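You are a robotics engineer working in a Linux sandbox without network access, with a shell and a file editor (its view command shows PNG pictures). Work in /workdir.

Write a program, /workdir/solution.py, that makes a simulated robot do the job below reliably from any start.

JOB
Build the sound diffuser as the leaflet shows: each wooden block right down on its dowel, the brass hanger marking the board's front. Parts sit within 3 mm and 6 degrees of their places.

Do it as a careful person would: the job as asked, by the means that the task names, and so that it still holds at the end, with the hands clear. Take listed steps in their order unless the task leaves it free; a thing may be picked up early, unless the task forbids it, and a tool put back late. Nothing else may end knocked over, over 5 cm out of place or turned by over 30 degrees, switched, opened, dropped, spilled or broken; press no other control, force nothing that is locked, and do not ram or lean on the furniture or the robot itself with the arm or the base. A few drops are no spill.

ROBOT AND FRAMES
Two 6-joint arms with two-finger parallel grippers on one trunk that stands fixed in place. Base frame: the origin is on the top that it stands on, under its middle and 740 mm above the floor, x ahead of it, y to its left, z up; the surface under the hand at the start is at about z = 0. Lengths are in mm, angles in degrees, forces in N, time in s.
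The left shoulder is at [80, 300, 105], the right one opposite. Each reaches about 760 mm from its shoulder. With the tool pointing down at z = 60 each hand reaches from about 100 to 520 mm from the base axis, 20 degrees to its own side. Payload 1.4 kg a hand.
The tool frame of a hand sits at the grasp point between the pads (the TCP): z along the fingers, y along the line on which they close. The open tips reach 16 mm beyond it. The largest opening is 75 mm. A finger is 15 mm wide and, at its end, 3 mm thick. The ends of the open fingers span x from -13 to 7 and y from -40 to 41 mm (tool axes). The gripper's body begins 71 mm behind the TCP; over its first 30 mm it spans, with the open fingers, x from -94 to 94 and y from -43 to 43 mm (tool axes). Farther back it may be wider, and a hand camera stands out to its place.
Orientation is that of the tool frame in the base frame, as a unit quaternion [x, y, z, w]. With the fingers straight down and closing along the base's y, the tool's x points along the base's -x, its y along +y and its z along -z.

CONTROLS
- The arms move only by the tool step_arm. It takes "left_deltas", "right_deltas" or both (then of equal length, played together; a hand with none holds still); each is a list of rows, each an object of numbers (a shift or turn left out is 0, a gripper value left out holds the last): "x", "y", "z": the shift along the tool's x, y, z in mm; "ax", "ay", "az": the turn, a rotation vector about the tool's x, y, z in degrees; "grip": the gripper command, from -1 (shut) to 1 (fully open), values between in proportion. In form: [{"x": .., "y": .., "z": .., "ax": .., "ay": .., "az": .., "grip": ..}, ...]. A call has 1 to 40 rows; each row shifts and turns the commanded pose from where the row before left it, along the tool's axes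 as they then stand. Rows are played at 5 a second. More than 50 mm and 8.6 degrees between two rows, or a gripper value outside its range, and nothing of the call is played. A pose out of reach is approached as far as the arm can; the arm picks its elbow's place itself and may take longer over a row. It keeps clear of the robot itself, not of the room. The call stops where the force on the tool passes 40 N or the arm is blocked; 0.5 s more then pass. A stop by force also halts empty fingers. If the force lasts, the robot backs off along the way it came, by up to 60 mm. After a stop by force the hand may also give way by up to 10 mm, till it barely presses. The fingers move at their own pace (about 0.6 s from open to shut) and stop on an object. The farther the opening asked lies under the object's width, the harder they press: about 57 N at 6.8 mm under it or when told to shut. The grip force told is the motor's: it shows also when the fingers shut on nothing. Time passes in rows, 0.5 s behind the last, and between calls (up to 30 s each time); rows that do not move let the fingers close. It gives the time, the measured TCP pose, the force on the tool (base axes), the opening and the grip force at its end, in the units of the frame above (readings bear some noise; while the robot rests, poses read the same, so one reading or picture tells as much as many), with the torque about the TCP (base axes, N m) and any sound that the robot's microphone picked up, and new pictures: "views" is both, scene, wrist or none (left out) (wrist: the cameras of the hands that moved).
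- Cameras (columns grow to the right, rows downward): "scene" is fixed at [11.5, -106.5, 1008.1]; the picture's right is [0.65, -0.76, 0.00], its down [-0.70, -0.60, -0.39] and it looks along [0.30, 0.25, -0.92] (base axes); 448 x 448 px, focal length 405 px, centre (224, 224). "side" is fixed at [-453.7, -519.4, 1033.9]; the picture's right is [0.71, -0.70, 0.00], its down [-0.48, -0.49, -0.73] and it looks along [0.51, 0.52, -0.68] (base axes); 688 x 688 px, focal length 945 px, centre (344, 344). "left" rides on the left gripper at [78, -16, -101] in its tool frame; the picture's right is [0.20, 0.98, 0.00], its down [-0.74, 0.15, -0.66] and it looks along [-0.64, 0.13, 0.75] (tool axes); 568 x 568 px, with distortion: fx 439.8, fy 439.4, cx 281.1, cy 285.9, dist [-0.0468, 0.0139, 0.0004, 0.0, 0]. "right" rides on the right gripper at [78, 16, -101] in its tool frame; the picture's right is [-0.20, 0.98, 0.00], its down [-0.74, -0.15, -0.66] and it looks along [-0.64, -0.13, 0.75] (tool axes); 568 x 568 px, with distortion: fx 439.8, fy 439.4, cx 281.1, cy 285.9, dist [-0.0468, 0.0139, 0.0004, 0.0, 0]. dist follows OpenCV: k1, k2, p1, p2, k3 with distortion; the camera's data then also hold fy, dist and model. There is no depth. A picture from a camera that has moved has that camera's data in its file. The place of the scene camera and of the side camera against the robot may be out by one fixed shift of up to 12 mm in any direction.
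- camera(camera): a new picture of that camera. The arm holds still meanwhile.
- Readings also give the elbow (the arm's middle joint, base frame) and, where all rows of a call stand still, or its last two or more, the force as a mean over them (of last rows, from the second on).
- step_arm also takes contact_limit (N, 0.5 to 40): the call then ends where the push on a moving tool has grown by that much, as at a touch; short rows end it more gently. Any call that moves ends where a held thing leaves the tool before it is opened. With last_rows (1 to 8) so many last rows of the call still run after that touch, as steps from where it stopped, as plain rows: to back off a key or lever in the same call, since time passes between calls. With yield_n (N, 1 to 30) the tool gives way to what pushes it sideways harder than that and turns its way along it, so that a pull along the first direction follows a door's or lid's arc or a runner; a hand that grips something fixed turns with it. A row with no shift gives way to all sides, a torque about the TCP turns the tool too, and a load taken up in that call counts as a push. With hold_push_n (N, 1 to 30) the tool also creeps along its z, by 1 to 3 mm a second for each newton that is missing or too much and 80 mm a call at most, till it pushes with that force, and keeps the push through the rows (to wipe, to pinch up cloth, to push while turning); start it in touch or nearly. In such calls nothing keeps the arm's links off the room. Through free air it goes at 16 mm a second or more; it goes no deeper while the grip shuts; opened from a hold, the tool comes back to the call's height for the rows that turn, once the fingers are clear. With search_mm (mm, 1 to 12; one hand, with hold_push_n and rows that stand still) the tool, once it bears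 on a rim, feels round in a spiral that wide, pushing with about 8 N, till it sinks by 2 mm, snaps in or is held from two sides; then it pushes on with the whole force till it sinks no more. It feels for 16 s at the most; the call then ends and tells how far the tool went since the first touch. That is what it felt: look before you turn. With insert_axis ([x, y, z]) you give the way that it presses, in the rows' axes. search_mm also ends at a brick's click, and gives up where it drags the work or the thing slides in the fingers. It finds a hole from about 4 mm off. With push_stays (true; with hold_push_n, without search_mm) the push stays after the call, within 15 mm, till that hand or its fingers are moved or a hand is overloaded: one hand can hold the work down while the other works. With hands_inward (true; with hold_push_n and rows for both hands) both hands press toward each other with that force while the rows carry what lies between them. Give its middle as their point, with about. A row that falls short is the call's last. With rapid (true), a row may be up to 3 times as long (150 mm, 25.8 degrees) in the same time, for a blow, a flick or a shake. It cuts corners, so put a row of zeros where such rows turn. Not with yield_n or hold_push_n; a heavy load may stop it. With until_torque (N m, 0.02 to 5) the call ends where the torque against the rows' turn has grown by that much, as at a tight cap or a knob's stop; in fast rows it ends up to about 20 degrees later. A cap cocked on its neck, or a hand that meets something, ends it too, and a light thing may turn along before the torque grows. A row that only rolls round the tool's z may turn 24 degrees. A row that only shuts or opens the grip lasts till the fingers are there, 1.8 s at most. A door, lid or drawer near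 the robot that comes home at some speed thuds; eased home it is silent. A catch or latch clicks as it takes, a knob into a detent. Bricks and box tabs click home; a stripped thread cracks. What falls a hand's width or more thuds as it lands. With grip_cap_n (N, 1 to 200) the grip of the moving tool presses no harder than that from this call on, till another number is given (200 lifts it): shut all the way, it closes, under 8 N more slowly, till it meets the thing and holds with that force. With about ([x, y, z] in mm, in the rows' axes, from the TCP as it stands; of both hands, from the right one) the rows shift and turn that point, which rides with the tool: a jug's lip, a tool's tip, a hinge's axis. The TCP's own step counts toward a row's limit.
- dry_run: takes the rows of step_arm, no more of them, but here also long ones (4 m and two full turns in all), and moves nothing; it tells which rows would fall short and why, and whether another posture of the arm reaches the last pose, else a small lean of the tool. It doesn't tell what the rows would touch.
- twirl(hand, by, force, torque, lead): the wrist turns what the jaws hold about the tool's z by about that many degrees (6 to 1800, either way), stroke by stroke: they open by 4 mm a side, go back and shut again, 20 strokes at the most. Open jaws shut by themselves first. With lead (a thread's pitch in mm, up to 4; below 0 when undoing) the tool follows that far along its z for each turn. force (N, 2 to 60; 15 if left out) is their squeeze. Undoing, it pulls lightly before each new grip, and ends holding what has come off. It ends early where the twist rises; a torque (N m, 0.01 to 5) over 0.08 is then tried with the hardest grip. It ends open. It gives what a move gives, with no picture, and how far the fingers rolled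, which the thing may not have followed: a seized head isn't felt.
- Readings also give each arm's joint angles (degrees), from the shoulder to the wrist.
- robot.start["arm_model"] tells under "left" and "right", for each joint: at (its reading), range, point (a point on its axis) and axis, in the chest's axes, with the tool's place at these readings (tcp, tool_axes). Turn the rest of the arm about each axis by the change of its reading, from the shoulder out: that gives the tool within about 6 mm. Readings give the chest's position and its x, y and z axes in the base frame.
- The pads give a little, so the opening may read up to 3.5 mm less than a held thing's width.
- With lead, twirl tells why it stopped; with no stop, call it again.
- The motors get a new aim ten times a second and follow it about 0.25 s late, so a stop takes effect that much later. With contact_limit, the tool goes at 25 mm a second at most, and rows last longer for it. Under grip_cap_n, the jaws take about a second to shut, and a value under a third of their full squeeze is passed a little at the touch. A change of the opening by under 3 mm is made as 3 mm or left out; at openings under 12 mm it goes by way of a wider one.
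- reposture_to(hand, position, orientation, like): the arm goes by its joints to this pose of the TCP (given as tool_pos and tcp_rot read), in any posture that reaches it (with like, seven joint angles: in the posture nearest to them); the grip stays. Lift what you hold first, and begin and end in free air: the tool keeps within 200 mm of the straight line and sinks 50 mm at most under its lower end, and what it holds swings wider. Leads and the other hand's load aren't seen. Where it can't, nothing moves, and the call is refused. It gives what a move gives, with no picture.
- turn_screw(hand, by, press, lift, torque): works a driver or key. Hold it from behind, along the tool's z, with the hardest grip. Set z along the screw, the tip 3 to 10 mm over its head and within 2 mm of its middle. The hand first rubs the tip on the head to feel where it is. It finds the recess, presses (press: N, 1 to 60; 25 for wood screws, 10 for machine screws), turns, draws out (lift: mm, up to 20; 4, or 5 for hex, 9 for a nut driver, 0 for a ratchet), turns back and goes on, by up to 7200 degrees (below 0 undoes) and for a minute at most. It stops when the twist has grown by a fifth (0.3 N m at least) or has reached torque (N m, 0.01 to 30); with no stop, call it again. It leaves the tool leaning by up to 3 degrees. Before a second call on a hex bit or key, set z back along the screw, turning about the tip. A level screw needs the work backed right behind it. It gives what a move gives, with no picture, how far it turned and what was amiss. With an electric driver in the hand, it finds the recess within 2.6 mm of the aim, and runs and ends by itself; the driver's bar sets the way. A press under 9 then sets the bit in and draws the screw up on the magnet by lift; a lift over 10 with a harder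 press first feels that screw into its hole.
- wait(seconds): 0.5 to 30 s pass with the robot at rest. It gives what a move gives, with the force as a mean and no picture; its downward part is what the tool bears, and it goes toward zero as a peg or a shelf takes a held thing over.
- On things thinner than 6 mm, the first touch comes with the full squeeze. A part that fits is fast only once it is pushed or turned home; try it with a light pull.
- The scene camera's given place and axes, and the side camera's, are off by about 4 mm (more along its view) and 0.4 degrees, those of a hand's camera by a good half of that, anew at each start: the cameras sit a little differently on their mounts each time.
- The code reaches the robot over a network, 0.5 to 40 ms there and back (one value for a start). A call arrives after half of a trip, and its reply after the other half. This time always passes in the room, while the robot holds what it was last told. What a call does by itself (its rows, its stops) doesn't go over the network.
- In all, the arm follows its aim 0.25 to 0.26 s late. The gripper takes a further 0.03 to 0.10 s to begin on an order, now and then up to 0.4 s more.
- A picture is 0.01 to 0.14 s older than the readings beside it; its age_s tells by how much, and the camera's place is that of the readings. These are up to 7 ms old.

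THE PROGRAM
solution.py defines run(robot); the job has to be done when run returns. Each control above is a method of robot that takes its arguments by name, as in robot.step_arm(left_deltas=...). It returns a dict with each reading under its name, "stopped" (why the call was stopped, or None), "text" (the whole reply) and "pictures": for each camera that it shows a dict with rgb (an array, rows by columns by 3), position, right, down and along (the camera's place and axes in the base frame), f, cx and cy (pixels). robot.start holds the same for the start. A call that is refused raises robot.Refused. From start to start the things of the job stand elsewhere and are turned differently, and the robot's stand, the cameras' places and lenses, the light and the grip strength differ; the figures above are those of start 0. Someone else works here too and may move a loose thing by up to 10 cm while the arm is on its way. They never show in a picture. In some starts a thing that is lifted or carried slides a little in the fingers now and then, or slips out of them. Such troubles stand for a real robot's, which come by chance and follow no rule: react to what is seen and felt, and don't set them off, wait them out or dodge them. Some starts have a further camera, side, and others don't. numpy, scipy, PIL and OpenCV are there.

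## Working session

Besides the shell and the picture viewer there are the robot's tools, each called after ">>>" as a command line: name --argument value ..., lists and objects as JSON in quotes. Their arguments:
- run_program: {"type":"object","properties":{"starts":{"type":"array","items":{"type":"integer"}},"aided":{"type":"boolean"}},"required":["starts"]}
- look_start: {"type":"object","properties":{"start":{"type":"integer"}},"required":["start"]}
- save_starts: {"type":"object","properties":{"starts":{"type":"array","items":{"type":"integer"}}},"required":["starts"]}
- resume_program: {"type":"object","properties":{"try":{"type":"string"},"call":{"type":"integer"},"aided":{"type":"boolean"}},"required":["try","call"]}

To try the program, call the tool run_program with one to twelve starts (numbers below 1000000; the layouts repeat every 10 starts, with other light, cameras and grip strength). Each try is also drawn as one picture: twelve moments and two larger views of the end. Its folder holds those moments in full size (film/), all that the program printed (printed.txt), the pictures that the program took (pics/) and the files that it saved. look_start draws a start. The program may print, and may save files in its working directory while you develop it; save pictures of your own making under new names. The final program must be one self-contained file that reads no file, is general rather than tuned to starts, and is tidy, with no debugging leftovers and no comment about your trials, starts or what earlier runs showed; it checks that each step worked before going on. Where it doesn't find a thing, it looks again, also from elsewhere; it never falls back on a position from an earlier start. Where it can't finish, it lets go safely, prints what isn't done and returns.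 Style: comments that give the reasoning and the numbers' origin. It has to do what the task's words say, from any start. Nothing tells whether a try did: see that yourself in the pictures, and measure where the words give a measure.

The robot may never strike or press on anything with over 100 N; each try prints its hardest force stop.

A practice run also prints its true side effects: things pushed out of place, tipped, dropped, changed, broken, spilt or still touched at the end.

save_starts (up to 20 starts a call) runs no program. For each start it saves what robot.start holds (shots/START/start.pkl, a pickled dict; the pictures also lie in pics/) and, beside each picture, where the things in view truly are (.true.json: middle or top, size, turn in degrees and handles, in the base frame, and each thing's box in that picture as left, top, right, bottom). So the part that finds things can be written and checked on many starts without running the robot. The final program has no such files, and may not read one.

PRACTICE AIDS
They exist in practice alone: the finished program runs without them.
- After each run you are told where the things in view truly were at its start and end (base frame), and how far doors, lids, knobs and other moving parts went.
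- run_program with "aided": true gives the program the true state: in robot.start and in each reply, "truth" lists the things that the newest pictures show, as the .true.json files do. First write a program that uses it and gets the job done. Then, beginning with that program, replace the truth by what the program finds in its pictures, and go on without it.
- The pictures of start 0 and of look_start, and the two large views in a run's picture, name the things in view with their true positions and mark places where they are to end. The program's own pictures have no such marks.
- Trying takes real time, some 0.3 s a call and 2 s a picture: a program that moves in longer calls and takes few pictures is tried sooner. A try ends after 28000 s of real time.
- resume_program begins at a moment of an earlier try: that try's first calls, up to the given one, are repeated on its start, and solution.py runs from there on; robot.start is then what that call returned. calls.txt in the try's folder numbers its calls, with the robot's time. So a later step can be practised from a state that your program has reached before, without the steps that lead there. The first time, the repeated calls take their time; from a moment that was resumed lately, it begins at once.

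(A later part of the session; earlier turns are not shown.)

```bash
cd /workdir && cat src/c_view.py
```

```text
# --------------------------------------------------------------------------------------
# Pictures, and fitting shapes to them
# --------------------------------------------------------------------------------------
# Means and spreads of (log R/G, log B/G, log G), less those of the table.  Measured so,
# colours hardly depend on the light or the camera.
COLOURS = {
    "table": ((0.0, 0.0, 0.0), (0.025, 0.035, 0.28)),
    "shade": ((0.02, -0.07, -0.52), (0.025, 0.04, 0.2)),
    "wood": ((0.27, -0.39, -0.05), (0.05, 0.1, 0.35)),
    "brass": ((0.32, -0.95, -0.1), (0.05, 0.2, 0.3)),
    "white": ((0.06, -0.08, 0.45), (0.028, 0.05, 0.28)),
    "red": ((0.8, -0.21, -0.5), (0.15, 0.12, 0.4)),
    "blue": ((-0.35, 0.42, -0.4), (0.13, 0.14, 0.45)),
    "black": ((0.075, -0.04, -0.85), (0.028, 0.05, 0.25)),
}
WORK_AREA = ((20, -320), (600, 420))        # corners of the table within the arms' reach
LEAFLET_AREA = ((420, -350), (700, 350))    # behind the parts


def stress_hue(change):
    """Doubles the part of a colour change that a shadow's edge would not show."""
    return 2 * change - change.mean(-1, keepdims=True)


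def grain_of(tangents):
    """What a view's grain reads on clear edges that run this way."""
    dx, dy = unit(tangents).astype(np.float32).T
    return np.c_[dy * dy - dx * dx, -2 * dx * dy]


class Samples:
    """Points on model edges that a view should show, and how well it does."""

    def __init__(self, bodies, owners, points, kinds, pixels, tangents):
        self.bodies, self.owners, self.points, self.kinds = bodies, owners, points, kinds
        self.pixels, self.tangents = pixels, tangents
        self.normals = unit(tangents)[:, ::-1] * (-1, 1)
        self.agree = np.zeros(len(points))      # 0 to 1 for each point, set by a fit
        self.covariance = None

    def support(self, *bodies):
        """How many points of these bodies are in sight, and the share that is borne out."""
        agree = self.agree[np.array([body in bodies for body in self.bodies])[self.owners]]
        return len(agree), agree.sum() / max(10, len(agree))


class View:
    """A picture without its lens distortion, and the pose of its camera."""

    def __init__(self, picture):
        self.focal = np.array([picture["f"], picture.get("fy", picture["f"])], float)
        self.centre = np.array([picture["cx"], picture["cy"]], float)
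        axes = np.array([picture["right"], picture["down"], picture["along"]], float)
        self.pose = pose(squared_up(axes.T), picture["position"])
        rgb = np.ascontiguousarray(picture["rgb"])
        if picture.get("dist") is not None:
            matrix = np.vstack([np.c_[np.diag(self.focal), self.centre], (0, 0, 1)])
            maps = cv2.initUndistortRectifyMap(matrix, np.array(picture["dist"], float), None,
                                               matrix, rgb.shape[1::-1], cv2.CV_32FC1)
            rgb = cv2.remap(rgb, *maps, cv2.INTER_CUBIC, borderMode=cv2.BORDER_REPLICATE)
        self.rgb = rgb.astype(np.float32)
        self.clear = np.pad(np.ones(np.subtract(rgb.shape[:2], 10), np.uint8), 5)

        # The grain holds each pixel's edge direction as a doubled angle.  Its length
        # saturates at a change of 3 % a pixel, so faint edges count like strong ones.
        logs = stress_hue(np.log(cv2.GaussianBlur(self.rgb, (0, 0), 0.9) + 15))
        dx, dy = (cv2.Sobel(logs, cv2.CV_32F, *order) / 8 for order in ((1, 0), (0, 1)))
        xx, yy, xy = (dx * dx).mean(2), (dy * dy).mean(2), (dx * dy).mean(2)
        self.grain = np.dstack([xx - yy, 2 * xy]) / (xx + yy + 0.03 ** 2)[..., None]

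    def reduced(self, factor):
        """The same view with fewer pixels, for searches in coarse steps."""
        rgb = cv2.resize(self.rgb, None, fx=1 / factor, fy=1 / factor, interpolation=cv2.INTER_AREA)
        (f, fy), (cx, cy) = self.focal / factor, (self.centre + 0.5) / factor - 0.5
        right, down, along, position = self.pose[:3].T
        view = View(dict(rgb=rgb, f=f, fy=fy, cx=cx, cy=cy, position=position,
                         right=right, down=down, along=along))
        view.clear *= cv2.resize(self.clear, rgb.shape[1::-1], interpolation=cv2.INTER_NEAREST)
        return view

    @property
    def eye(self):
        return self.pose[:3, 3]

    def project(self, points, camera=None):
        local = apply(inverse(self.pose if camera is None else camera), points)
        return local[..., :2] / np.maximum(local[..., 2:], 1) * self.focal + self.centre

    def ray(self, pixel):
        return self.pose[:3, :3] @ np.append((pixel - self.centre) / self.focal, 1)

    def cover(self, image, points, value, camera=None):
        """Paints the outline of a convex set of points into an image."""
        corners = self.project(points, camera).clip(-5000, 5000).round().astype(np.int32)
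        cv2.fillConvexPoly(image, cv2.convexHull(corners), value)

    def mask(self, hulls, camera=None):
        """Leaves out what these convex sets of points hide, and two pixels more."""
        for hull in hulls:
            self.cover(self.clear, hull, 0, camera)
        self.clear = cv2.erode(self.clear, np.ones((5, 5), np.uint8))

    @staticmethod
    def pick(image, pixels):
        """The image at the nearest pixels; its border stands for all beyond it."""
        columns = np.rint(pixels[..., 0]).clip(0, image.shape[1] - 1).astype(int)
        return image[np.rint(pixels[..., 1]).clip(0, image.shape[0] - 1).astype(int), columns]

    def tones(self):
        logs = np.log(cv2.GaussianBlur(self.rgb, (0, 0), 0.8) + 5)
        return np.dstack([logs[..., 0] - logs[..., 1], logs[..., 2] - logs[..., 1], logs[..., 1]])

    def colour_shares(self):
        """For each name in COLOURS, an image of how likely each pixel is of that kind."""
        tones = self.tones()
        pixels = self.project(grid(np.arange(100, 480, 5), np.arange(-230, 300, 5), (0,)))
        seen = self.pick(tones, pixels)[self.pick(self.clear, pixels) > 0]
        # The table is the commonest surface that is less red than the wooden things.
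        near = seen[abs(seen[:, 0] - np.percentile(seen[:, 0], 25)) < 0.06] if len(seen) else 0
        tones = tones - np.median(np.atleast_2d(near), axis=0)
        # An overexposed pixel is brighter than it reads, and its hue is less sure.
        clipped = self.rgb.max(2, keepdims=True) > 245
        tones, blur = tones + clipped * (0, 0, 0.3), 1 + clipped * (1.5, 1.5, 0)
        odds = {name: (1 + (((tones - mean) / width / blur) ** 2).sum(2) / 6) ** -4.5 / np.prod(width)
                for name, (mean, width) in COLOURS.items()}
        total = sum(odds.values()) + 1.0        # the 1 stands for any other colour
        return {name: (odd / total * self.clear).astype(np.float32) for name, odd in odds.items()}

    def samples(self, bodies, screens=()):
        """The edge points of the bodies that neither they nor the screens hide."""
        rows = [body.edges(apply(inverse(body.pose), self.eye)) for body in bodies]
        points = np.vstack([apply(body.pose, row[:, :3]) for body, row in zip(bodies, rows)])
        along = np.vstack([row[:, 3:6] @ body.pose[:3, :3].T for body, row in zip(bodies, rows)])
        owners = np.concatenate([np.full(len(row), k) for k, row in enumerate(rows)])
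        seen = np.flatnonzero(self.pick(self.clear, self.project(points)))
        for k, body in enumerate([*bodies, *screens]):
            # A block's shadow of sight is taken a little wide, so that its own outline
            # is not mistaken for an edge behind it.
            inset = np.where(owners[seen] == k, 1.0, -0.3 if isinstance(body, Block) else 0.3)
            seen = seen[~body.hides(self.eye, points[seen], inset[:, None])]
        points, half = points[seen], along[seen] * SAMPLE_GAP / 2
        return Samples(bodies, owners[seen], points, np.vstack(rows)[seen, 6], self.project(points),
                       self.project(points + half) - self.project(points - half))

    def nearest_edges(self, samples, reach):
        """Along each sample's normal: the offset of the likeliest edge, and its clearness."""
        offsets = np.arange(-reach - 3, reach + 3.1, 0.5)
        across = offsets[None, :, None, None] * samples.normals[:, None, None]
        along = np.linspace(-0.6, 0.6, 5)[None, None, :, None] * samples.tangents[:, None, None]
        pixels = (samples.pixels[:, None, None] + across + along).astype(np.float32)
        strips = cv2.remap(self.rgb, pixels.reshape(len(pixels), -1, 2), None, cv2.INTER_LINEAR,
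                           borderMode=cv2.BORDER_REPLICATE)
        profile = strips.reshape(*pixels.shape[:3], 3).mean(2)

        def filtered(width, order):
            return ndimage.gaussian_filter1d(profile, width, 1, order, mode="nearest")

        level = filtered(8, 0) + 15
        step = np.sqrt((stress_hue(2 * filtered(1.6, 1) / level) ** 2).mean(2))
        line = (8 * filtered(2.0, 2) / level).mean(2).clip(0)
        strength = np.where(samples.kinds[:, None] == LINE, line, step)
        before, here, after = strength[:, 5:-7], strength[:, 6:-6], strength[:, 7:-5]
        offsets, peak = offsets[6:-6], (here > before) & (here >= after)
        merit = peak * here / (here + 0.06) * np.exp(-0.5 * (offsets / (0.6 * reach)) ** 2)
        best = np.arange(len(merit)), merit.argmax(1)
        before, here, after = before[best], here[best], after[best]
        vertex = 0.5 * (before - after) / np.minimum(before - 2 * here + after, -1e-9)
        clearness = peak[best] * here ** 2 / (here ** 2 + 0.03 ** 2)
        return offsets[best[1]] + 0.5 * vertex.clip(-0.5, 0.5), clearness

    def best_shift(self, samples, reach):
        """The shift in pixels that lays most samples on edges of their direction."""
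        grain = cv2.GaussianBlur(self.grain * self.clear[..., None], (0, 0), 1.5)
        grain = np.pad(grain, ((reach, reach), (reach, reach), (0, 0)))
        size = 2 * reach + 1
        score = np.zeros((size, size), np.float32)
        for (x, y), wanted in zip(np.rint(samples.pixels).astype(int), grain_of(samples.tangents)):
            score += grain[y:y + size, x:x + size] @ wanted
        row, column = np.unravel_index(score.argmax(), score.shape)
        return score.max(), np.array([column - reach, row - reach], float)

    def edge_scores(self, body, frames, screens):
        """For each of many poses near a body's own, how well its edges lie on the picture's."""
        samples = self.samples([body], screens)
        local = apply(inverse(body.pose), samples.points)
        points = local @ frames[:, :3, :3].transpose(0, 2, 1) + frames[:, None, :3, 3]
        grain = cv2.GaussianBlur(self.grain * self.clear[..., None], (0, 0), 1.5)
        return (self.pick(grain, self.project(points)) * grain_of(samples.tangents)).sum((1, 2))


def move_body(body, frame, others):
    """Gives a body a new pose and takes along what rides on it."""
    for rider in others:
        if rider.base is body:
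            rider.pose = frame @ inverse(body.pose) @ rider.pose
    body.pose = frame


def fit(view, camera_doubt, bodies, reaches, screens=(), priors=None):
    """Moves the camera and the bodies, each within its doubt, onto the picture's edges.

    Edges are sought within reaches[0] pixels, then reaches[1], and so on.  The doubts are
    about the priors (camera first), or else about the poses as they are.  Neighbouring
    points err together, so each counts as if it were good to 1.5 pixels only.
    """
    movers = [view, *bodies]
    priors = [Body(frame) for frame in priors or [mover.pose for mover in movers]]
    for prior, body in zip(priors[1:], bodies):
        prior.base = body.base
    root = linalg.block_diag(camera_doubt, *[body.doubt for body in bodies])
    for reach in reaches:
        samples = view.samples(bodies, screens)
        if len(samples.points) < 6:
            samples.covariance = root @ root.T
            return samples
        offset, clearness = view.nearest_edges(samples, reach)

        local, normals = apply(inverse(view.pose), samples.points), samples.normals * view.focal
        slope = np.c_[normals, -(normals * local[:, :2]).sum(1) / local[:, 2]] / local[:, 2:]
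        slope = slope @ view.pose[:3, :3].T     # pixels along the normal per mm in the world
        columns = []
        for mover in movers:
            sign = [-1 if mover is view else mover in (body, body.base) for body in bodies]
            lever = np.cross(samples.points - mover.pose[:3, 3], slope)
            columns.append(np.c_[slope, lever] * np.array(sign)[samples.owners, None])
        jacobian = np.hstack(columns) @ root
        to_prior = np.linalg.solve(root, np.concatenate(
            [twist_between(prior.pose, mover.pose) for prior, mover in zip(priors, movers)]))

        change = np.zeros(len(root))
        for power in (1, 1, 1, 1.5, 1.5, 1.5):      # ever less weight on wrong edges
            misfit = (offset - jacobian @ change) / max(0.6, reach / 4)
            weight = clearness / (1 + misfit ** 2) ** power / 1.5 ** 2
            normal = jacobian.T @ (jacobian * weight[:, None]) + np.eye(len(root))
            change = np.linalg.solve(normal, jacobian.T @ (weight * offset) + to_prior)
        for mover, twist in zip(movers, (root @ change).reshape(-1, 6)):
            move_body(mover, nudged(mover.pose, twist), [*bodies, *priors])
    samples.agree = clearness * np.exp(-0.5 * ((offset - jacobian @ change) / 0.8) ** 2)
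    samples.covariance = root @ np.linalg.solve(normal, root.T)
    return samples
```

```bash
cd /workdir && cat src/d_find.py
```

```text
# --------------------------------------------------------------------------------------
# Finding things anywhere on the table
# --------------------------------------------------------------------------------------
RESTING = spread((4, 4, 0.3), (0.2, 0.2, 6))        # doubt of a thing just found on the table


def probes(*groups):
    """Rows of point and weight from (points, total weight) pairs."""
    return np.vstack([np.c_[points, np.full(len(points), total / len(points))]
                      for points, total in groups])


def square_ring(half, z):
    points = grid(*[np.linspace(-half, half, 7)] * 2, (z,))
    return points[abs(points[:, :2]).max(1) == half]


def lattice(area, spacing, z):
    (x0, y0), (x1, y1) = area
    return grid(np.arange(x0, x1, spacing), np.arange(y0, y1, spacing), (z,))


def sweep(view, body, share, probe, places, rotations, apart=15):
    """Tries a body at all these places, in each of these rotations.

    share is an image of how well each pixel suits the body; it is summed over the probe's
    points.  Yields poses that lie apart by that many mm, the best in colour and edges first.
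    """
    per_mm = view.focal[0] / view.eye[2]
    near = cv2.blur(share, [round(2 * abs(probe[:, :2]).max() * per_mm)] * 2)
    pixels = view.project(places)
    places = places[view.pick(near, pixels) * view.pick(view.clear, pixels) > 0.1]
    grain = cv2.GaussianBlur(view.grain * view.clear[..., None], (0, 0), max(0.6, per_mm))
    tried = [np.zeros((0, 5))]
    for index, rotation in enumerate(rotations):
        pixels = view.project(places[:, None] + probe[:, :3] @ rotation.T)
        colour = view.pick(share, pixels) @ probe[:, 3]
        # Places within one 60 mm tile show the camera the same edges.
        tiles = np.where(colour > 0.3, (places[:, :2] + 600) // 60 @ (1000, 1), 0)
        for tile in np.unique(tiles[tiles > 0]):
            group = places[tiles == tile]
            edges = body.edges((view.eye - group.mean(0)) @ rotation)[::2]
            points = group[:, None] + edges[:, :3] @ rotation.T
            pixels = view.project(points)
            wanted = grain_of(view.project(points[0] + edges[:, 3:6] @ rotation.T) - pixels[0])
            edge = (view.pick(grain, pixels) * wanted).sum(2).mean(1)
            score = np.sqrt(colour[tiles == tile]) * edge
            tried.append(np.c_[score, group, np.full(len(group), index)])
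    tried = np.vstack(tried)
    while len(tried):
        _, *place, index = tried[tried[:, 0].argmax()]
        yield pose(rotations[int(index)], place)
        tried = tried[length(tried[:, 1:4] - place) > apart]


def find_board(view, shares, board, riders):
    """Puts the board where the picture shows a wooden rim with a brass tab at one side."""
    rim = probes((square_ring((BOARD_INNER + BOARD_OUTER) / 2, RIM), 1),
                 (square_ring(BOARD_OUTER + 10, FLOOR), -1))
    tab = grid((-90, -95, -100), (-9, -6, 6, 9), (HANGER_Z,))
    found = sweep(view, Board(np.eye(4)), shares["wood"], rim, lattice(WORK_AREA, 4, 0),
                  [about_z(yaw) for yaw in range(-45, 45, 3)])
    before, board.doubt = board.pose, RESTING
    for rider in riders:
        rider.doubt = FIXED
    for frame in itertools.islice(found, 3):
        brass = [view.pick(shares["brass"], view.project(apply(side, tab))).mean()
                 for side in quarters(frame)]
        move_body(board, quarters(frame)[np.argmax(brass)], riders)
        count, share = fit(view, FIXED, [board, *riders], (3, 2, 2)).support(board, *riders)
        if count > 200 and share > 0.35 and max(brass) > 0.2 + sorted(brass)[2]:
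            return True
    move_body(board, before, riders)
    return False


# The printed colours as (log R/G, log B/G, log G), less those of the paper round them.
PRINT = {"white": (0.05, -0.07, -0.35), "red": (0.75, -0.16, -1.36), "blue": (-0.33, 0.38, -1.03),
         "black": (0.06, -0.08, -1.5), None: (0.22, -0.39, -0.85)}


def read_leaflet(view, shares):
    """The leaflet and its plan {cell: colour}; None and {} unless every cell reads clearly.

    The plan shows the board with its hanger at the bottom, so the sheet's "up" is the
    board's x.
    """
    tones = view.tones()
    leaflet = Leaflet(np.eye(4))
    middles = np.array([cell_middle(cell) for cell in CELLS]) * leaflet.SCALE
    patches = middles[:, None] + grid((-5, 0, 5), (-5, 0, 5), (0,))
    margin = grid((-30, 0, 30), (-PANEL_HALF - 8, PANEL_HALF + 8), (0,))
    rim = probes((square_ring(PANEL_HALF - 2.5, 0), 1.3), (square_ring(PANEL_HALF + 7, 0), -1),
                 (middles, -0.5))
    found = sweep(view, leaflet, shares["wood"], rim,
                  lattice(LEAFLET_AREA, 2, PANEL_UP * np.sin(np.radians(LEAFLET_LEAN))),
                  [about_z(yaw) @ about_y(-LEAFLET_LEAN) for yaw in range(-24, 25, 3)])
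    for frame in itertools.islice(found, 6):
        leaflet.pose, leaflet.doubt = frame, spread(4, (1, 2, 4))
        _, share = fit(view, FIXED, [leaflet], (3, 2, 2)).support(leaflet)
        pixels = view.project(apply(leaflet.pose, patches))
        paper = np.median(view.pick(tones, view.project(apply(leaflet.pose, margin))), axis=0)
        cells = np.median(view.pick(tones, pixels), axis=1) - paper
        misfit = length((cells[:, None] - list(PRINT.values())) / (0.1, 0.12, 0.3))
        if share > 0.75 and view.pick(view.clear, pixels).all() and misfit.min(1).max() < 2.5:
            colours = [list(PRINT)[k] for k in misfit.argmin(1)]
            return leaflet, {cell: colour for cell, colour in zip(CELLS, colours) if colour}
    return None, {}


def room_at(places, bodies):
    return np.min([body.distance(places) for body in bodies], axis=0)


def unexplained(view, shares, colour, known):
    """The share of a colour in the pixels that no known block or drawing accounts for."""
    share = shares[colour].copy()
    for body in known:
        if isinstance(body, Leaflet) or isinstance(body, Block) and body.colour == colour:
            view.cover(share, body.corners(), 0)
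    return share


def evidence(view, share, block, doubt, reaches, known):
    """Fits a block; returns the share of its edges that are seen, if its colour is too."""
    block.doubt = doubt
    count, support = fit(view, FIXED, [block], reaches, known).support(block)
    coloured = view.pick(share, view.project(apply(block.pose, block.inside()))).mean()
    return support * min(1, count / 40) * (coloured > 0.2)


def find_standing(view, shares, colour, count, known):
    """Up to count blocks of a colour that stand on the table, clear of the known bodies."""
    model, blocks = Block(colour, np.eye(4)), []
    share = unexplained(view, shares, colour, known)
    places = lattice(WORK_AREA, 3, model.height / 2)
    found = sweep(view, model, share, probes((model.inside(), 1)), places[room_at(places, known) > 13],
                  [about_z(yaw) for yaw in range(0, 90, 9)])
    for frame in itertools.islice(found, 40):
        block = Block(colour, frame)
        if len(blocks) < count and room_at(frame[:3, 3], known + blocks) > 13 \
                and evidence(view, share, block, RESTING, (3, 2, 2), known + blocks) > 0.55:
            blocks.append(block)
            view.cover(share, block.corners(), 0)
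    return blocks


# Every way that a block may lie, in steps of about 15 degrees.
ANY_WAY = [about_z(yaw) @ about_y(tilt) @ about_z(roll) for tilt in range(0, 91, 15)
           for yaw in np.linspace(0, 360, 1 + int(23 * np.sin(np.radians(tilt))), endpoint=False)
           for roll in range(0, 90, 15)]


def sweep_anyhow(view, share, colour, known, apart):
    """Likely poses of a block that may stand, lie or lean anywhere, the best first."""
    model = Block(colour, np.eye(4))
    places = np.vstack([lattice(WORK_AREA, 4, z) for z in range(16, 130, 14)])
    # A block's middle shows well inside its colour, and is not far from what it rests on.
    inner = cv2.blur(share, [round(25 * view.focal[0] / view.eye[2])] * 2)
    places = places[view.pick(inner, view.project(places)) > 0.25]
    room = np.minimum(room_at(places, known), places[:, 2])
    places = places[(room > 11) & (room < length(model.half))]
    places = places[np.argsort(-view.pick(inner, view.project(places)))[:2000]]
    return sweep(view, model, share, probes((model.inside(), 1)), places, ANY_WAY, apart)


def find_anyhow(view, colour, known, seats):
    """A block of a colour in a hand's picture, however it lies; None if there is none."""
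    coarse = view.reduced(3)
    shares = [unexplained(each, each.colour_shares(), colour, known) for each in (view, coarse)]
    found = []
    for frame in [*seats, *itertools.islice(sweep_anyhow(coarse, shares[1], colour, known, 6), 30)]:
        block = Block(colour, frame)
        if evidence(coarse, shares[1], block, spread(10, 10), (5, 4, 3, 2, 2), known) > 0.3:
            score = evidence(view, shares[0], block, spread(5, 5), (5, 3, 2, 2), known)
            found.append((score * (room_at(apply(block.pose, block.inside()), known).min() > -2), block))
            if within(block.pose, block.levelled(), 12, 10):    # flat on the table is likeliest
                flat = Block(colour, block.levelled())
                found.append((1.1 * evidence(view, shares[0], flat, RESTING, (12, 8, 5, 3, 2, 2), known), flat))
    score, block = max(found, key=lambda entry: entry[0], default=(0, None))
    return block if score > 0.55 else None
```

```bash
cd /workdir && cat src/e_chain.py src/f_arm.py
```

```text
# --------------------------------------------------------------------------------------
# An arm's geometry
# --------------------------------------------------------------------------------------
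def angle_about(axis, start, end):
    """The turn about a unit axis that takes start's direction to end's."""
    across = start[[1, 2, 0]] * end[[2, 0, 1]] - start[[2, 0, 1]] * end[[1, 2, 0]]
    return np.arctan2(axis @ across, start @ end - (axis @ start) * (axis @ end))


class Chain:
    """Six joints: a swivel, three parallel hinges, and two whose axes meet at the wrist.

    Angles are radians from the posture that the robot's model describes.
    """

    def __init__(self, start, side):
        model = {key: np.array(value, float) for key, value in start["arm_model"][side].items()}
        real = length(model["axis"]) > 0.5      # the model lists a seventh joint without an axis
        chest = pose(squared_up(np.transpose(start["chest axes"])), start["chest position"])
        self.limits = np.radians(model["range"] - model["at"][:, None])[real].T
        self.points = apply(chest, model["point"][real])
        self.axes = unit(model["axis"][real] @ chest[:3, :3].T)
        self.tool = chest @ pose(squared_up(model["tool_axes"].T), model["tcp"])
        self.wrist = self.points[4] + self.axes[4] * (self.axes[4] @ (self.points[5] - self.points[4]))
        # A nearly straight elbow follows its command badly, so keep it bent by 25 degrees.
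        upper, fore = np.diff(self.points[1:4], axis=0)
        self.limits[0, 2] = np.radians(25) - angle_about(self.axes[2], upper, fore)

    def hinge(self, index, angle):
        rotation = turn(self.axes[index] * angle)
        return pose(rotation, self.points[index] - rotation @ self.points[index])

    def links(self, angles):
        """How each link has moved from the model's posture."""
        return list(itertools.accumulate(map(self.hinge, range(6), angles), np.matmul))

    def tool_at(self, angles):
        return self.links(angles)[-1] @ self.tool

    def angles_for(self, tool):
        """The joint angles, elbow up and limits aside, that put the tool at this pose."""
        (base, shoulder, elbow, knuckle), (up, normal, _, _, tilt_axis, roll_axis) = \
            self.points[:4], self.axes
        motion = tool @ inverse(self.tool)
        swivel = angle_about(up, self.wrist - base, apply(motion, self.wrist) - base)
        motion = self.hinge(0, -swivel) @ motion
        pointing = motion[:3, :3] @ roll_axis
        pitch = angle_about(normal, roll_axis, pointing)
        hand = turn(normal * pitch)
        tilt = angle_about(tilt_axis, roll_axis, pointing @ hand)
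        roll = angle_about(roll_axis, tilt_axis,
                           motion[:3, :3] @ tilt_axis @ hand @ turn(tilt_axis * tilt))
        span = apply(motion, self.wrist) + hand @ (knuckle - self.wrist) - shoulder
        upper, fore = elbow - shoulder, knuckle - elbow
        cosine = (span @ span - upper @ upper - fore @ fore) / (2 * length(upper) * length(fore))
        bend = np.arccos(np.clip(cosine, -1, 1)) - angle_about(normal, upper, fore)
        lift = angle_about(normal, upper + turn(normal * bend) @ fore, span)
        return np.array([swivel, lift, bend, pitch - lift - bend, tilt, roll])


# --------------------------------------------------------------------------------------
# An arm: where its tool truly is, and how to move it
# --------------------------------------------------------------------------------------
DOWN = np.diag([-1.0, 1.0, -1.0])       # fingers down, the hand's camera on the near side
OPEN = 75.0
SAG = 13.0                  # the command lies about this far above the tool
LIMIT_MARGIN = np.radians(2)


def leaning(yaw, lean):
    """A tool's rotation with the fingertips swung forward, away from the hand's camera."""
    return about_z(yaw) @ about_y(-lean) @ DOWN


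class Arm:
    """The readings come from the motors, so they miss the true pose by degrees.

    A Kalman filter learns 18 errors from the pictures: the joints' zeros, the hand's seat
    on the wrist and the arm's seat in the world.  They explain a look to about SCATTER;
    what they leave of the last look is kept as a residual for the moves that follow it.
    """
    SCATTER = spread(0.7, 0.15)
    PRIOR = linalg.block_diag(np.radians(2) * np.eye(6), spread(2, 0.5),
                              spread((8, 8, 4), (0.7, 0.7, 1)))

    def __init__(self, robot, side):
        self.robot, self.side = robot, side
        self.sign = 1 if side == "left" else -1
        self.chain = Chain(robot.start, side)
        self.errors, self.residual, self.covariance = np.zeros(18), np.zeros(6), None
        self.uncalibrate()
        self.load = self.grasp = None       # the block that it holds, and its pose in the tool
        self.note(robot.start)
        self.told_mount = inverse(self.reading) @ View(robot.start["pictures"][side]).pose
        self.mount, self.mount_support = self.told_mount, 0
        self.parked = self.shut = False

    def note(self, reply):
        turned = Rotation.from_quat(reply[self.side + "_tcp_rot"]).as_matrix()
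        self.reading = pose(turned, reply[self.side + "_tool_pos"])
        self.opening = reply[self.side + "_gripper_width"]

    # ----- calibration -----
    def uncalibrate(self):
        self.covariance, self.calibrated = self.PRIOR @ self.PRIOR.T, False

    def tool_at(self, angles, errors=None):
        """The true pose of the tool when the joints read these angles."""
        errors = self.errors if errors is None else errors
        stand, hand = nudged(np.eye(4), errors[12:]), nudged(np.eye(4), errors[6:12])
        return nudged(stand @ self.chain.tool_at(angles + errors[:6]) @ hand, self.residual)

    def angles_for(self, tool):
        hand = nudged(np.eye(4), self.errors[6:12])
        ideal = inverse(self.stand) @ nudged(tool, -self.residual) @ inverse(hand)
        return self.chain.angles_for(ideal) - self.errors[:6]

    @property
    def stand(self):
        return nudged(np.eye(4), self.errors[12:])

    @property
    def foot(self):
        """Where the swivel's axis meets the table."""
        return apply(self.stand, self.chain.points[0])[:2]

    @property
    def angles(self):
        return self.chain.angles_for(self.reading)

    @property
    def pose(self):
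        return self.tool_at(self.angles)

    def expectation(self):
        """Where the filter puts the camera, how that varies with the errors, and its doubt."""
        residual, self.residual = self.residual, np.zeros(6)
        angles = self.angles
        camera = self.tool_at(angles) @ self.mount
        slope = np.transpose([twist_between(self.tool_at(angles, self.errors + step) @ self.mount,
                                            camera) / 1e-4 for step in 1e-4 * np.eye(18)])
        self.residual = residual
        return camera, slope, slope @ self.covariance @ slope.T + self.SCATTER @ self.SCATTER.T

    def learn(self, camera, covariance):
        """Takes in the camera's pose from a fit whose prior was the expectation."""
        expected, slope, before = self.expectation()
        gain = self.covariance @ slope.T @ np.linalg.inv(before)
        self.errors = self.errors + gain @ twist_between(camera, expected)
        self.covariance = self.covariance - gain @ (before - covariance) @ gain.T
        self.trust(camera)

    def trust(self, camera):
        self.residual = np.zeros(6)
        self.residual = twist_between(camera @ inverse(self.mount), self.pose)

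    def picture(self):
        view = View(self.robot.camera(camera=self.side)["pictures"][self.side])
        if self.mount_support < 0.75 and self.opening > OPEN - 1:
            self.find_fingers(view)
        view.pose = self.pose @ self.mount
        view.mask(Fingers(SIDE if self.load else self.opening).hulls(), self.mount)
        return view

    def find_fingers(self, view):
        """The camera sits some 3 mm off its told place; the open fingers show by how much."""
        fingers = Fingers(OPEN)
        for ahead in range(-10, 11, 2):
            view.pose = self.told_mount @ pose(position=(0, 0, ahead))
            _, shift = view.best_shift(view.samples([fingers]), 24)
            view.pose = view.pose @ pose(position=np.r_[-shift / view.focal * length(view.eye), 0])
            _, share = fit(view, spread(3, 0.3), [fingers], (4, 3, 2, 2),
                           priors=[self.told_mount, fingers.pose]).support(fingers)
            if share > max(0.55, self.mount_support):
                self.mount, self.mount_support = view.pose, share

    # ----- reach -----
    def slack(self, tool):
        """For each joint, how far it stays from its limits with the tool at this pose."""
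        angles = self.angles_for(raised(tool, SAG))
        return np.minimum(angles - self.chain.limits[0], self.chain.limits[1] - angles) - LIMIT_MARGIN

    def crowded(self, tool):
        """Whether the robot would stop the hand here, its camera near this arm's shoulder
        (it does so at 80 mm from the swivel) or its fingers near the other arm's."""
        return (length(apply(tool, self.mount[:3, 3])[:2] - self.foot) < 95
                or length(tool[:2, 3] - self.foot * (1, -1)) < 190)

    def leaned_into_reach(self, tool):
        """The wrist can't fold far enough to point straight down when high or far out."""
        for _ in range(6):
            lack = -self.slack(tool)[3]
            if lack <= 0:
                break
            hinge = self.chain.hinge(0, self.angles_for(tool)[0])[:3, :3] @ self.chain.axes[3]
            tool = nudged(tool, np.r_[0, 0, 0, -hinge * (0.6 * lack + 0.004)])
        return tool

    # ----- moving -----
    def play(self, rows, **options):
        reply = self.robot.step_arm(**{self.side + "_deltas": rows}, **options)
        self.note(reply)
        if self.load and self.opening < SIDE - 6:
            self.load = None
            raise Trouble("the block slipped out of the fingers")
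        return reply["stopped"]

    def rows(self, path, speed):
        """Rows through a path of joint angles, at up to speed mm or 8 degrees a row.

        The command is offset from the reading by sag and friction.  A path that begins
        at the reading carries that offset along, whatever it is.
        """
        poses = [self.chain.tool_at(angles) for angles in path]
        twists = np.array([twist_between(*pair) for pair in zip(poses[1:], poses)])
        times = np.maximum(length(twists[:, :3]) / speed, np.degrees(length(twists[:, 3:])) / 8)
        times = np.cumsum(np.r_[0, times + 1e-6])
        # Starting and ending slowly keeps the soft arm from swinging.
        count = int(np.ceil(times[-1] * 1.35))
        pace = np.minimum(np.minimum(np.arange(count), np.arange(count)[::-1]) + 1, 3)
        marks = np.interp(np.cumsum(pace) / pace.sum() * times[-1], times, range(len(poses)))
        rows, here = [], poses[0]
        for mark in marks:
            leg = min(int(mark), len(twists) - 1)
            there = nudged(poses[leg], twists[leg] * (mark - leg))
            step = twist_between(inverse(here) @ there, np.eye(4))
            values = np.r_[step[:3], np.degrees(step[3:])]
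            rows.append(dict(zip(("x", "y", "z", "ax", "ay", "az"), values.tolist())))
            here = there
        return rows

    def follow(self, path, speed=40, opening=None, **options):
        """Returns why the arm stopped on the way, or None."""
        rows = self.rows(path, speed)
        if opening:
            rows[len(rows) // 2]["grip"] = 2 * opening / OPEN - 1
        for first in range(0, len(rows), 40):
            stopped = self.play(rows[first:first + 40], **options)
            if stopped:
                return stopped
        return None

    def line(self, goal, start=None, speed=20, **options):
        """Goes straight to the goal.  start is the last aim, if the tool is held off it."""
        start = self.pose if start is None else start
        shares = np.linspace(0, 1, 2 + int(length(twist_between(goal, start)[:3]) / 40))
        return self.follow([self.angles_for(blend(start, goal, share)) for share in shares],
                           speed, **options)

    def press(self, goal, depths, sunk):
        """Aims ever deeper under the goal till the tool is sunk mm below it.

        The arm is a spring of about 1 N/mm, and friction alone holds it up by as much as
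        6 mm.  What it is held up by beyond that is eased off again.
        """
        aim = self.pose
        for depth in depths:
            start, aim = aim, raised(goal, -depth)
            if self.line(aim, start, speed=8):
                return False
            arrived = goal[2, 3] - self.pose[2, 3] > sunk
            if arrived:
                break
        if self.pose[2, 3] - aim[2, 3] > 7:
            self.line(raised(self.pose, -3), aim)
        return arrived

    def settle(self, goal, slop, tries=2, point=np.eye(4)):
        """Steps toward the goal till a point of the tool is within slop of its place.

        Friction leaves each step about 1 mm off sideways and 2 mm in height.
        """
        for attempt in range(tries + 1):
            miss = twist_between(goal @ point, self.pose @ point)
            if length(miss[:2]) < slop and abs(miss[2]) < slop + 1.2 and length(miss[3:]) < 0.025:
                return True
            if attempt < tries:
                self.line(goal)
        return length(miss[:3]) < slop + 2.5

    def grip(self, opening):
        self.shut = opening == 0
        self.play([{"grip": 2 * min(opening, OPEN) / OPEN - 1}])

    def skin(self):
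        """Points on the hand and on what it holds, in the tool's frame."""
        points = Fingers(self.opening).skin()
        return np.vstack([points, apply(self.grasp, self.load.skin())]) if self.load else points

    def hulls(self):
        """Convex sets of points that cover the arm; its links are 90 mm thick at most."""
        chain = self.chain
        links = [self.stand @ link for link in chain.links(self.angles + self.errors[:6])]
        shoulder, elbow, knuckle = (apply(links[k], chain.points[k]) for k in (1, 2, 3))
        wrist, motor = apply(links[3], [chain.wrist, chain.wrist - 65 * chain.axes[4]])
        limbs = ((shoulder, elbow), (elbow, knuckle), (knuckle, wrist, motor),
                 (wrist, apply(self.pose, (0, 0, -100))))
        ball = 45 * unit(grid(*[(-1, 0, 1)] * 3))
        return [np.vstack([joint + ball for joint in limb]) for limb in limbs] \
            + [apply(self.pose, self.skin())]
```

```bash
cd /workdir && cat src/g_bench.py src/h_plan.py
```

```text
# --------------------------------------------------------------------------------------
# What is known to be on the table, and keeping that up to date
# --------------------------------------------------------------------------------------
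LOOSE = spread((2, 2, 0.2), (0.2, 0.2, 3))          # doubt of a block seen before
SEATED = spread(0.3, (0.3, 0.3, 1.5))               # of one on its dowel, against the board
STRAY = spread((1.5, 1.5, 2), 2)                    # of one that lies on the board somehow
BOARD_DOUBT = spread((0.4, 0.4, 0.1), (0.05, 0.05, 0.2))
IN_HAND = ((3, 0.6, 4), (0.6, 6, 0.6))              # the pads fix y, and turns about x and z
TOLERANCE = (2.2, 4.5)      # mm and degrees: three quarters of what the job allows


def distinct_best(frames, scores, count):
    """The best-scoring poses that lie 2.5 mm or more from each other."""
    for _ in range(count):
        best = frames[scores.argmax()]
        yield best
        scores = np.where(length(frames[:, :3, 3] - best[:3, 3]) > 2.5, scores, -np.inf)


def camera_guesses(view, bodies, doubt):
    """Camera poses to start a fit from, and its reaches: as expected, then far from that.

    Most of a camera's error only shifts the picture, and a shift is quickly searched.
    What remains (roll and distance) is tried by draws from the camera's doubt.
    """
    start, middle = view.pose, view.eye + view.pose[:3, 2] * 230
    yield start, (8, 6, 4, 3, 2, 2)
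    coarse = view.reduced(3)
    pixel = coarse.project(middle, start)
    slope = np.transpose([coarse.project(middle, nudged(start, 0.01 * step)) - pixel
                          for step in doubt.T]) / 0.01
    gain = doubt @ np.linalg.pinv(slope)

    def aimed(frame, at):
        """The likeliest change of the camera's pose that shows the middle at this pixel."""
        for _ in range(2):
            frame = nudged(frame, gain @ (at - coarse.project(middle, frame)))
        return frame

    def best(frames, at, reach):
        found = []
        for frame in frames:
            coarse.pose = aimed(frame, at)
            score, shift = coarse.best_shift(coarse.samples(bodies), reach)
            found.append((score, aimed(coarse.pose, at + shift), at + shift))
        return sorted(found, key=lambda entry: -entry[0])

    draws = np.random.default_rng(0).normal(size=(40, 6)) @ doubt.T
    reach = int(np.clip(3.5 * np.linalg.norm(slope, 2), 10, 50))
    for _, frame, at in best([nudged(start, draw) for draw in draws], pixel, reach)[:4]:
        nearby = [frame] + [nudged(frame, 0.6 * draw) for draw in draws[:20]]
        yield best(nearby, at, 4)[0][1], (12, 8, 6, 4, 3, 2, 2)


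class Bench:
    def __init__(self, robot):
        self.robot = robot
        self.arms = [Arm(robot, side) for side in ("left", "right")]
        self.board, self.board_found = Board(np.eye(4)), False
        self.leaflet = None
        self.blocks = []        # those whose places are known; a held one is not among them
        self.bare = None        # the fixed camera's last view, and where it showed bare table
        # The trunk's foot, collar and mast, and the arms' feet, measured in pictures.
        self.fixtures = [Post((0, 0), 50, 45), Post((0, 0), 33, 90), Post((0, 0), 24, 1000)]
        self.fixtures += [Post(arm.chain.points[0][:2], 36, 140) for arm in self.arms]

    def things(self, but=()):
        return [body for body in (self.board, self.leaflet, *self.fixtures, *self.blocks)
                if body and body not in but]

    def seated(self):
        return [block for block in self.blocks if block.cell]

    def loose(self):
        return [block for block in self.blocks if not block.cell]

    def empty_cells(self, colour):
        taken = [block.cell for block in self.seated()]
        return [cell for cell, wanted in self.board.plan.items()
                if wanted == colour and cell not in taken]

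    def lacking(self, colour):
        """How many blocks of a colour the plan needs beyond the known ones."""
        known = self.loose() + [arm.load for arm in self.arms if arm.load]
        return len(self.empty_cells(colour)) - sum(block.colour == colour for block in known)

    def all_found(self):
        return self.board_found and self.leaflet and not any(map(self.lacking, HEIGHT))

    def note_if_seated(self, block):
        for cell, quarter in itertools.product(self.empty_cells(block.colour), quarters(np.eye(4))):
            if within(block.pose, self.board.seat(cell) @ quarter, *TOLERANCE):
                block.cell, block.quarter, block.base = cell, quarter, self.board

    # ----- room -----
    def clearance(self, points, but=()):
        """The least distance from the points to the table and to anything on it."""
        low, high, least = points.min(0), points.max(0), points[:, 2].min()
        for body in self.things(but):
            if body.distance((low + high) / 2) < length(high - low) / 2 + least:
                least = min(least, body.distance(points).min())
        return least

    def hand_clearance(self, tool, opening, but):
        points = apply(tool, Fingers(opening).skin())
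        dowels = [cell_middle(cell, DOWEL_TOP - DOWEL_RADIUS) for cell in self.board.plan]
        tips = points[points[:, 2] < DOWEL_TOP + 15]
        to_dowels = length(tips[:, None] - apply(self.board.pose, dowels)).min(initial=np.inf)
        return min(self.clearance(points, but), to_dowels - DOWEL_RADIUS)

    def free_spots(self):
        """Places where a block could be set down, the best for both arms first."""
        spots, (view, bare) = lattice(((160, -240), (460, 260)), 20, 0), self.bare
        room = np.min([body.distance(spots + (0, 0, 12)) for body in self.things()], axis=0)
        reach = np.max([length((spots - arm.chain.points[0])[:, :2]) for arm in self.arms], axis=0)
        seen_bare = view.pick(bare, view.project(spots[:, None] + square_ring(22, 0))).mean(1)
        merit, chosen = np.minimum(room, 75) - 0.4 * np.maximum(reach, 360) + 40 * seen_bare, []
        for index in np.argsort(-merit):
            if room[index] > 45 and all(length(spots[index] - spot) > 35 for spot in chosen):
                chosen.append(spots[index])
        return chosen

    # ----- the whole table -----
    def overview(self, camera):
        """A picture from a fixed camera, with the arms left out."""
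        view = View(self.robot.camera(camera=camera)["pictures"][camera])
        view.mask([hull for arm in self.arms for hull in arm.hulls()])
        if camera == "scene":
            shares = view.colour_shares()
            self.bare = view, shares["table"] + shares["shade"]
        return view

    def search(self, view):
        """Looks in a picture for whatever is not known."""
        shares = view.colour_shares()
        if not self.board_found:
            self.board_found = find_board(view, shares, self.board, self.seated())
        if not self.leaflet:
            self.leaflet, self.board.plan = read_leaflet(view, shares)
        for colour in ("red", "blue", "white", "black"):    # the plainest colours first
            if self.board_found and self.lacking(colour) > 0:
                seats = [self.board.seat(cell) for cell in self.empty_cells(colour)]
                self.blocks += find_blocks(view, shares, colour, self.lacking(colour),
                                           self.things(), seats)

    def check(self, view):
        """Forgets what an overview shows to have left its place."""
        for bodies in [[self.board, *self.seated()]] + [[block] for block in self.loose()]:
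            copies = [copy.copy(body) for body in bodies]
            for body in copies:
                body.doubt, body.base = (LOOSE, None) if body is copies[0] else (FIXED, copies[0])
            count, share = fit(view, FIXED, copies, (3, 2), self.things(but=bodies)).support(*copies)
            if bodies[0] is self.board:
                self.board_found &= count < 100 or share > 0.25
            elif count > 25 and share < 0.4:
                self.blocks.remove(bodies[0])

    # ----- the hands' cameras -----
    def measure_load(self, arm, view):
        """Finds how the held block sits in the fingers; returns whether it was seen there."""
        block, tool = arm.load, arm.pose
        prior, block.doubt = tool @ arm.grasp, spread(*IN_HAND, tool[:3, :3])
        # It may have slid or swung between the pads, farther than a fit would follow it.
        swings = [tool @ pose(about_y(angle)) @ arm.grasp for angle in range(-24, 25, 2)]
        slides = grid(np.arange(-9, 9.1, 0.75), (0,), np.arange(-9, 21.1, 0.75)) @ tool[:3, :3].T
        frames = np.repeat(swings, len(slides), axis=0)
        frames[:, :3, 3] += np.tile(slides, (len(swings), 1))
        block.pose = prior
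        scores, fits = view.edge_scores(block, frames, self.things()), []
        for start in (prior, *distinct_best(frames, scores, 3)):
            block.pose = start
            samples = fit(view, FIXED, [block], (5, 3, 2, 2), self.things(), [view.pose, prior])
            # Another start has to do clearly better than the grasp known so far.
            fits.append((samples.support(block)[1] - 0.1 * (start is not prior), block.pose))
        share, frame = max(fits, key=lambda entry: entry[0])
        block.pose = frame if share > 0.45 else prior
        arm.grasp = inverse(tool) @ block.pose
        view.mask([block.corners()])
        return share > 0.45

    def align(self, arm, view, bodies):
        """Fits the camera and the bodies to a hand's picture; returns the best fit's samples."""
        expected, _, covariance = arm.expectation()
        doubt, before = np.linalg.cholesky(covariance), [body.pose for body in bodies]
        priors = [expected] + [self.board.seat(body.cell) @ body.quarter if body.base else body.pose
                               for body in bodies]
        fits = []
        for start, reaches in camera_guesses(view, bodies, doubt):
            view.pose = start
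            samples = fit(view, doubt, bodies, reaches, self.things(but=bodies), priors)
            fits.append((samples.support(*bodies)[1], samples, view.pose, [body.pose for body in bodies]))
            for body, frame in zip(bodies, before):
                body.pose = frame
            # Right fits bear out 0.6 to 0.9 of the points, wrong ones seldom 0.45.
            if fits[-1][0] > (0.62 if arm.calibrated else 0.75):
                break
        share, samples, camera, after = max(fits, key=lambda entry: entry[0])
        if share < (0.45 if arm.calibrated else 0.6):
            view.pose = arm.pose @ arm.mount
            samples.agree[:] = 0
            return samples
        view.pose = camera
        arm.learn(camera, samples.covariance[:6, :6])
        for body, frame in zip(bodies, after):
            count, support = samples.support(body)
            if body is self.board or body.base or (count > 15 and support > 0.45):
                body.pose = frame
            elif count > 25 and support < 0.2:
                self.blocks.remove(body)
        return samples

    def look(self, arm, anchor=None):
        """Takes a picture and fixes the hand against the things in it.

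        The anchor, a block or the board, has to be where it is expected.
        """
        view = arm.picture()
        held_as_known = not arm.load or self.measure_load(arm, view)
        blocks = [block for block in self.blocks
                  if block.cell or block is anchor or length(block.pose[:3, 3] - view.eye) < 330]
        self.board.doubt = BOARD_DOUBT
        for block in blocks:
            block.doubt = SEATED if block.cell else STRAY if not block.on_table() else \
                RESTING if block is anchor else LOOSE
        samples = self.align(arm, view, [self.board, *blocks])
        if anchor is self.board:
            count, share = samples.support(self.board, *self.seated())
            if not held_as_known:
                raise Trouble("the block is not seen in the fingers")
            if share < 0.45 and (count > 40 or not arm.load):   # a held block may hide it all
                raise Trouble("the board is not seen where it was")
        elif anchor and samples.support(anchor)[1] < 0.45:
            if anchor in self.blocks:
                self.blocks.remove(anchor)
            self.search(view)
            raise Trouble(f"the {anchor.colour} block is not where it was")
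        elif anchor:
            self.note_if_seated(anchor)
        return view

# --------------------------------------------------------------------------------------
# Choosing the next move
# --------------------------------------------------------------------------------------
APPROACH_OPENING, RELEASE_OPENING = SIDE + 15, SIDE + 11
PAD_MIDDLE = np.array([-3.0, 0.0, 8.0])     # in the tool's frame
TIP = grid((-5, 6.5), (0,), (15.5,))        # the corners of a finger's end
LEANS, DEPTHS = (-16, -8, 0, 8, 16, 24, 32, 42), (16, 26, 36)
HOVER = 20.0                # the gap at which the hand stops to look, over a block or the table
DOWEL = DOWEL_TOP - FLOOR

# One end of a move: the block's pose there, how far the hand rises straight from it, the
# fingers' opening, and the block that is taken or the cell that is filled.
Stop = namedtuple("Stop", "frame lift opening block cell ease", defaults=(None, None, 0))
Move = namedtuple("Move", "merit arm grasp source target")


def grasp_on(height, lean, depth):
    """The tool's pose in a block's frame, with the tips depth under the block's top."""
    rotation = leaning(0, lean)
    z = height / 2 - depth - (TIP @ rotation.T)[:, 2].min()
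    return pose(rotation, (-(rotation @ PAD_MIDDLE)[0], 0, z))


class Planner:
    def __init__(self, bench):
        self.bench = bench
        self.failures = []      # (arm, tool pose) at which something went wrong
        self.least_room = 0

    def neighbours(self, cell):
        return [block for block in self.bench.seated()
                if abs(np.subtract(block.cell, cell)).max() == 1]

    def levels(self, cell):
        """The heights over the floor at which a block going into this cell meets something."""
        return sorted({block.height for block in self.neighbours(cell)} | {DOWEL}, reverse=True)

    def ease(self, arm, tool, stop):
        """How comfortably the hand works at this pose and straight above it; None if not."""
        if any(arm.slack(frame).min() < 0 for frame in (raised(tool, stop.lift), tool)):
            return None
        room = self.bench.hand_clearance(tool, stop.opening, [stop.block])
        if room < self.least_room:
            return None
        ease = min(room, 12) + min(np.degrees(arm.slack(raised(tool, stop.lift)).min()), 8) / 3
        if stop.block:          # the hand's camera has to see the block before it is taken
            eye = apply(raised(tool, stop.lift), arm.mount[:3, 3])
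            hidden = [other.hides(eye, stop.block.corners(), 0) for other in self.bench.blocks
                      if other is not stop.block]
            ease -= 12 * np.any(hidden, axis=0).mean()
        # Where something went wrong before, another hand or another turn of it may do better.
        return ease - 5 * sum(arm is other and within(raised(failed, tool[2, 3] - failed[2, 3]), tool, 25, 20)
                              for other, failed in self.failures)

    def best_stop(self, arm, grasp, stops):
        """The stop, turned by the quarter that suits this grasp best; None if none does."""
        options = [stop._replace(frame=frame, ease=self.ease(arm, frame @ grasp, stop))
                   for stop in stops for frame in quarters(stop.frame)]
        return max((stop for stop in options if stop.ease is not None),
                   key=lambda stop: stop.ease, default=None)

    def best_move(self, blocks, targets):
        """The easiest way to take one of these blocks of a kind to one of the targets."""
        moves, height = [], blocks[0].height
        depths = [depth for depth in DEPTHS if depth < height - 8]
        for arm, lean, depth in itertools.product(self.bench.arms, LEANS, depths):
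            grasp = grasp_on(height, lean, depth)
            sources = [Stop(block.pose, depth + HOVER, APPROACH_OPENING, block) for block in blocks]
            source = self.best_stop(arm, grasp, sources)
            target = source and self.best_stop(arm, grasp, targets)
            if target:      # a deep and nearly upright grasp holds a block best
                merit = source.ease + target.ease + 0.15 * depth - 0.01 * (lean - 6) ** 2
                moves.append(Move(merit, arm, grasp, source, target))
        return max(moves, key=lambda move: move.merit, default=None)

    @staticmethod
    def stand(block, spot):
        """The stop that stands a block on a spot of the table."""
        return Stop(pose(position=spot + (0, 0, block.height / 2)), HOVER, RELEASE_OPENING)

    def to_table(self, block, spots):
        moves = (self.best_move([block], [self.stand(block, spot)]) for spot in spots)
        return next(filter(None, moves), None)

    def options(self, colour):
        """Moves that bring a block of this colour nearer to its place, the most direct first."""
        bench = self.bench
        spots = bench.free_spots()[:10]
        strays = [block for block in bench.loose() if not block.on_table()]
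        if strays:              # these are in the way of everything else
            yield from (self.to_table(block, spots) for block in strays)
            return
        blocks = [block for block in bench.loose() if block.colour == colour]
        if not blocks:
            raise Trouble(f"no {colour} block is found")
        seats = [Stop(bench.board.seat(cell), self.levels(cell)[0] + 8, RELEASE_OPENING, cell=cell)
                 for cell in bench.empty_cells(colour)]
        yield self.best_move(blocks, seats)

        # No grasp suits both a block and its place: hand it over by way of the table.
        for spot in spots:
            stand = self.stand(blocks[0], spot)
            if self.best_move([Block(colour, stand.frame)], seats):
                yield self.best_move(blocks, [stand])

        # The blocks or their places are hemmed in: move a neighbour out of the hand's way.
        def gap(place):
            return min(length((frame[:3, 3] - place)[:2])
                       for frame in [block.pose for block in blocks] + [seat.frame for seat in seats])

        for other in sorted(bench.loose(), key=lambda block: gap(block.pose[:3, 3])):
            if other not in blocks and gap(other.pose[:3, 3]) < 120:
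                yield self.to_table(other, [spot for spot in bench.free_spots() if gap(spot) > 130][:6])

    def next_move(self, colour):
        # The hand is placed to about 2 mm, so less room than 5 is a last resort.
        for room in (5, 2.5):
            self.least_room = room
            move = next(filter(None, self.options(colour)), None)
            if move:
                return move
        raise Trouble(f"no {colour} block can be taken to its place")

    def berth(self, block, cell, level):
        """The sideways shift that gives the neighbours' tops at this level the widest berth.

        It may bring the block against a taller neighbour, whose side then guides it.
        """
        seat = self.bench.board.seat(cell)
        shifts = grid(*[np.linspace(-3, 3, 13)] * 2, (0,)) @ seat[:3, :3].T
        outline = apply(seat, square_ring(SIDE / 2, -block.height / 2 + level - 3))
        merit = -0.25 * length(shifts)
        for other in self.neighbours(cell):
            gap = other.distance(shifts[:, None] + outline).min(1)
            if other.height > level:
                merit += 3 * np.minimum(gap - 0.2, 0)
            elif other.height == level:
                merit += np.minimum(gap, 3.5)
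        return shifts[merit.argmax()] * (level > DOWEL)
```

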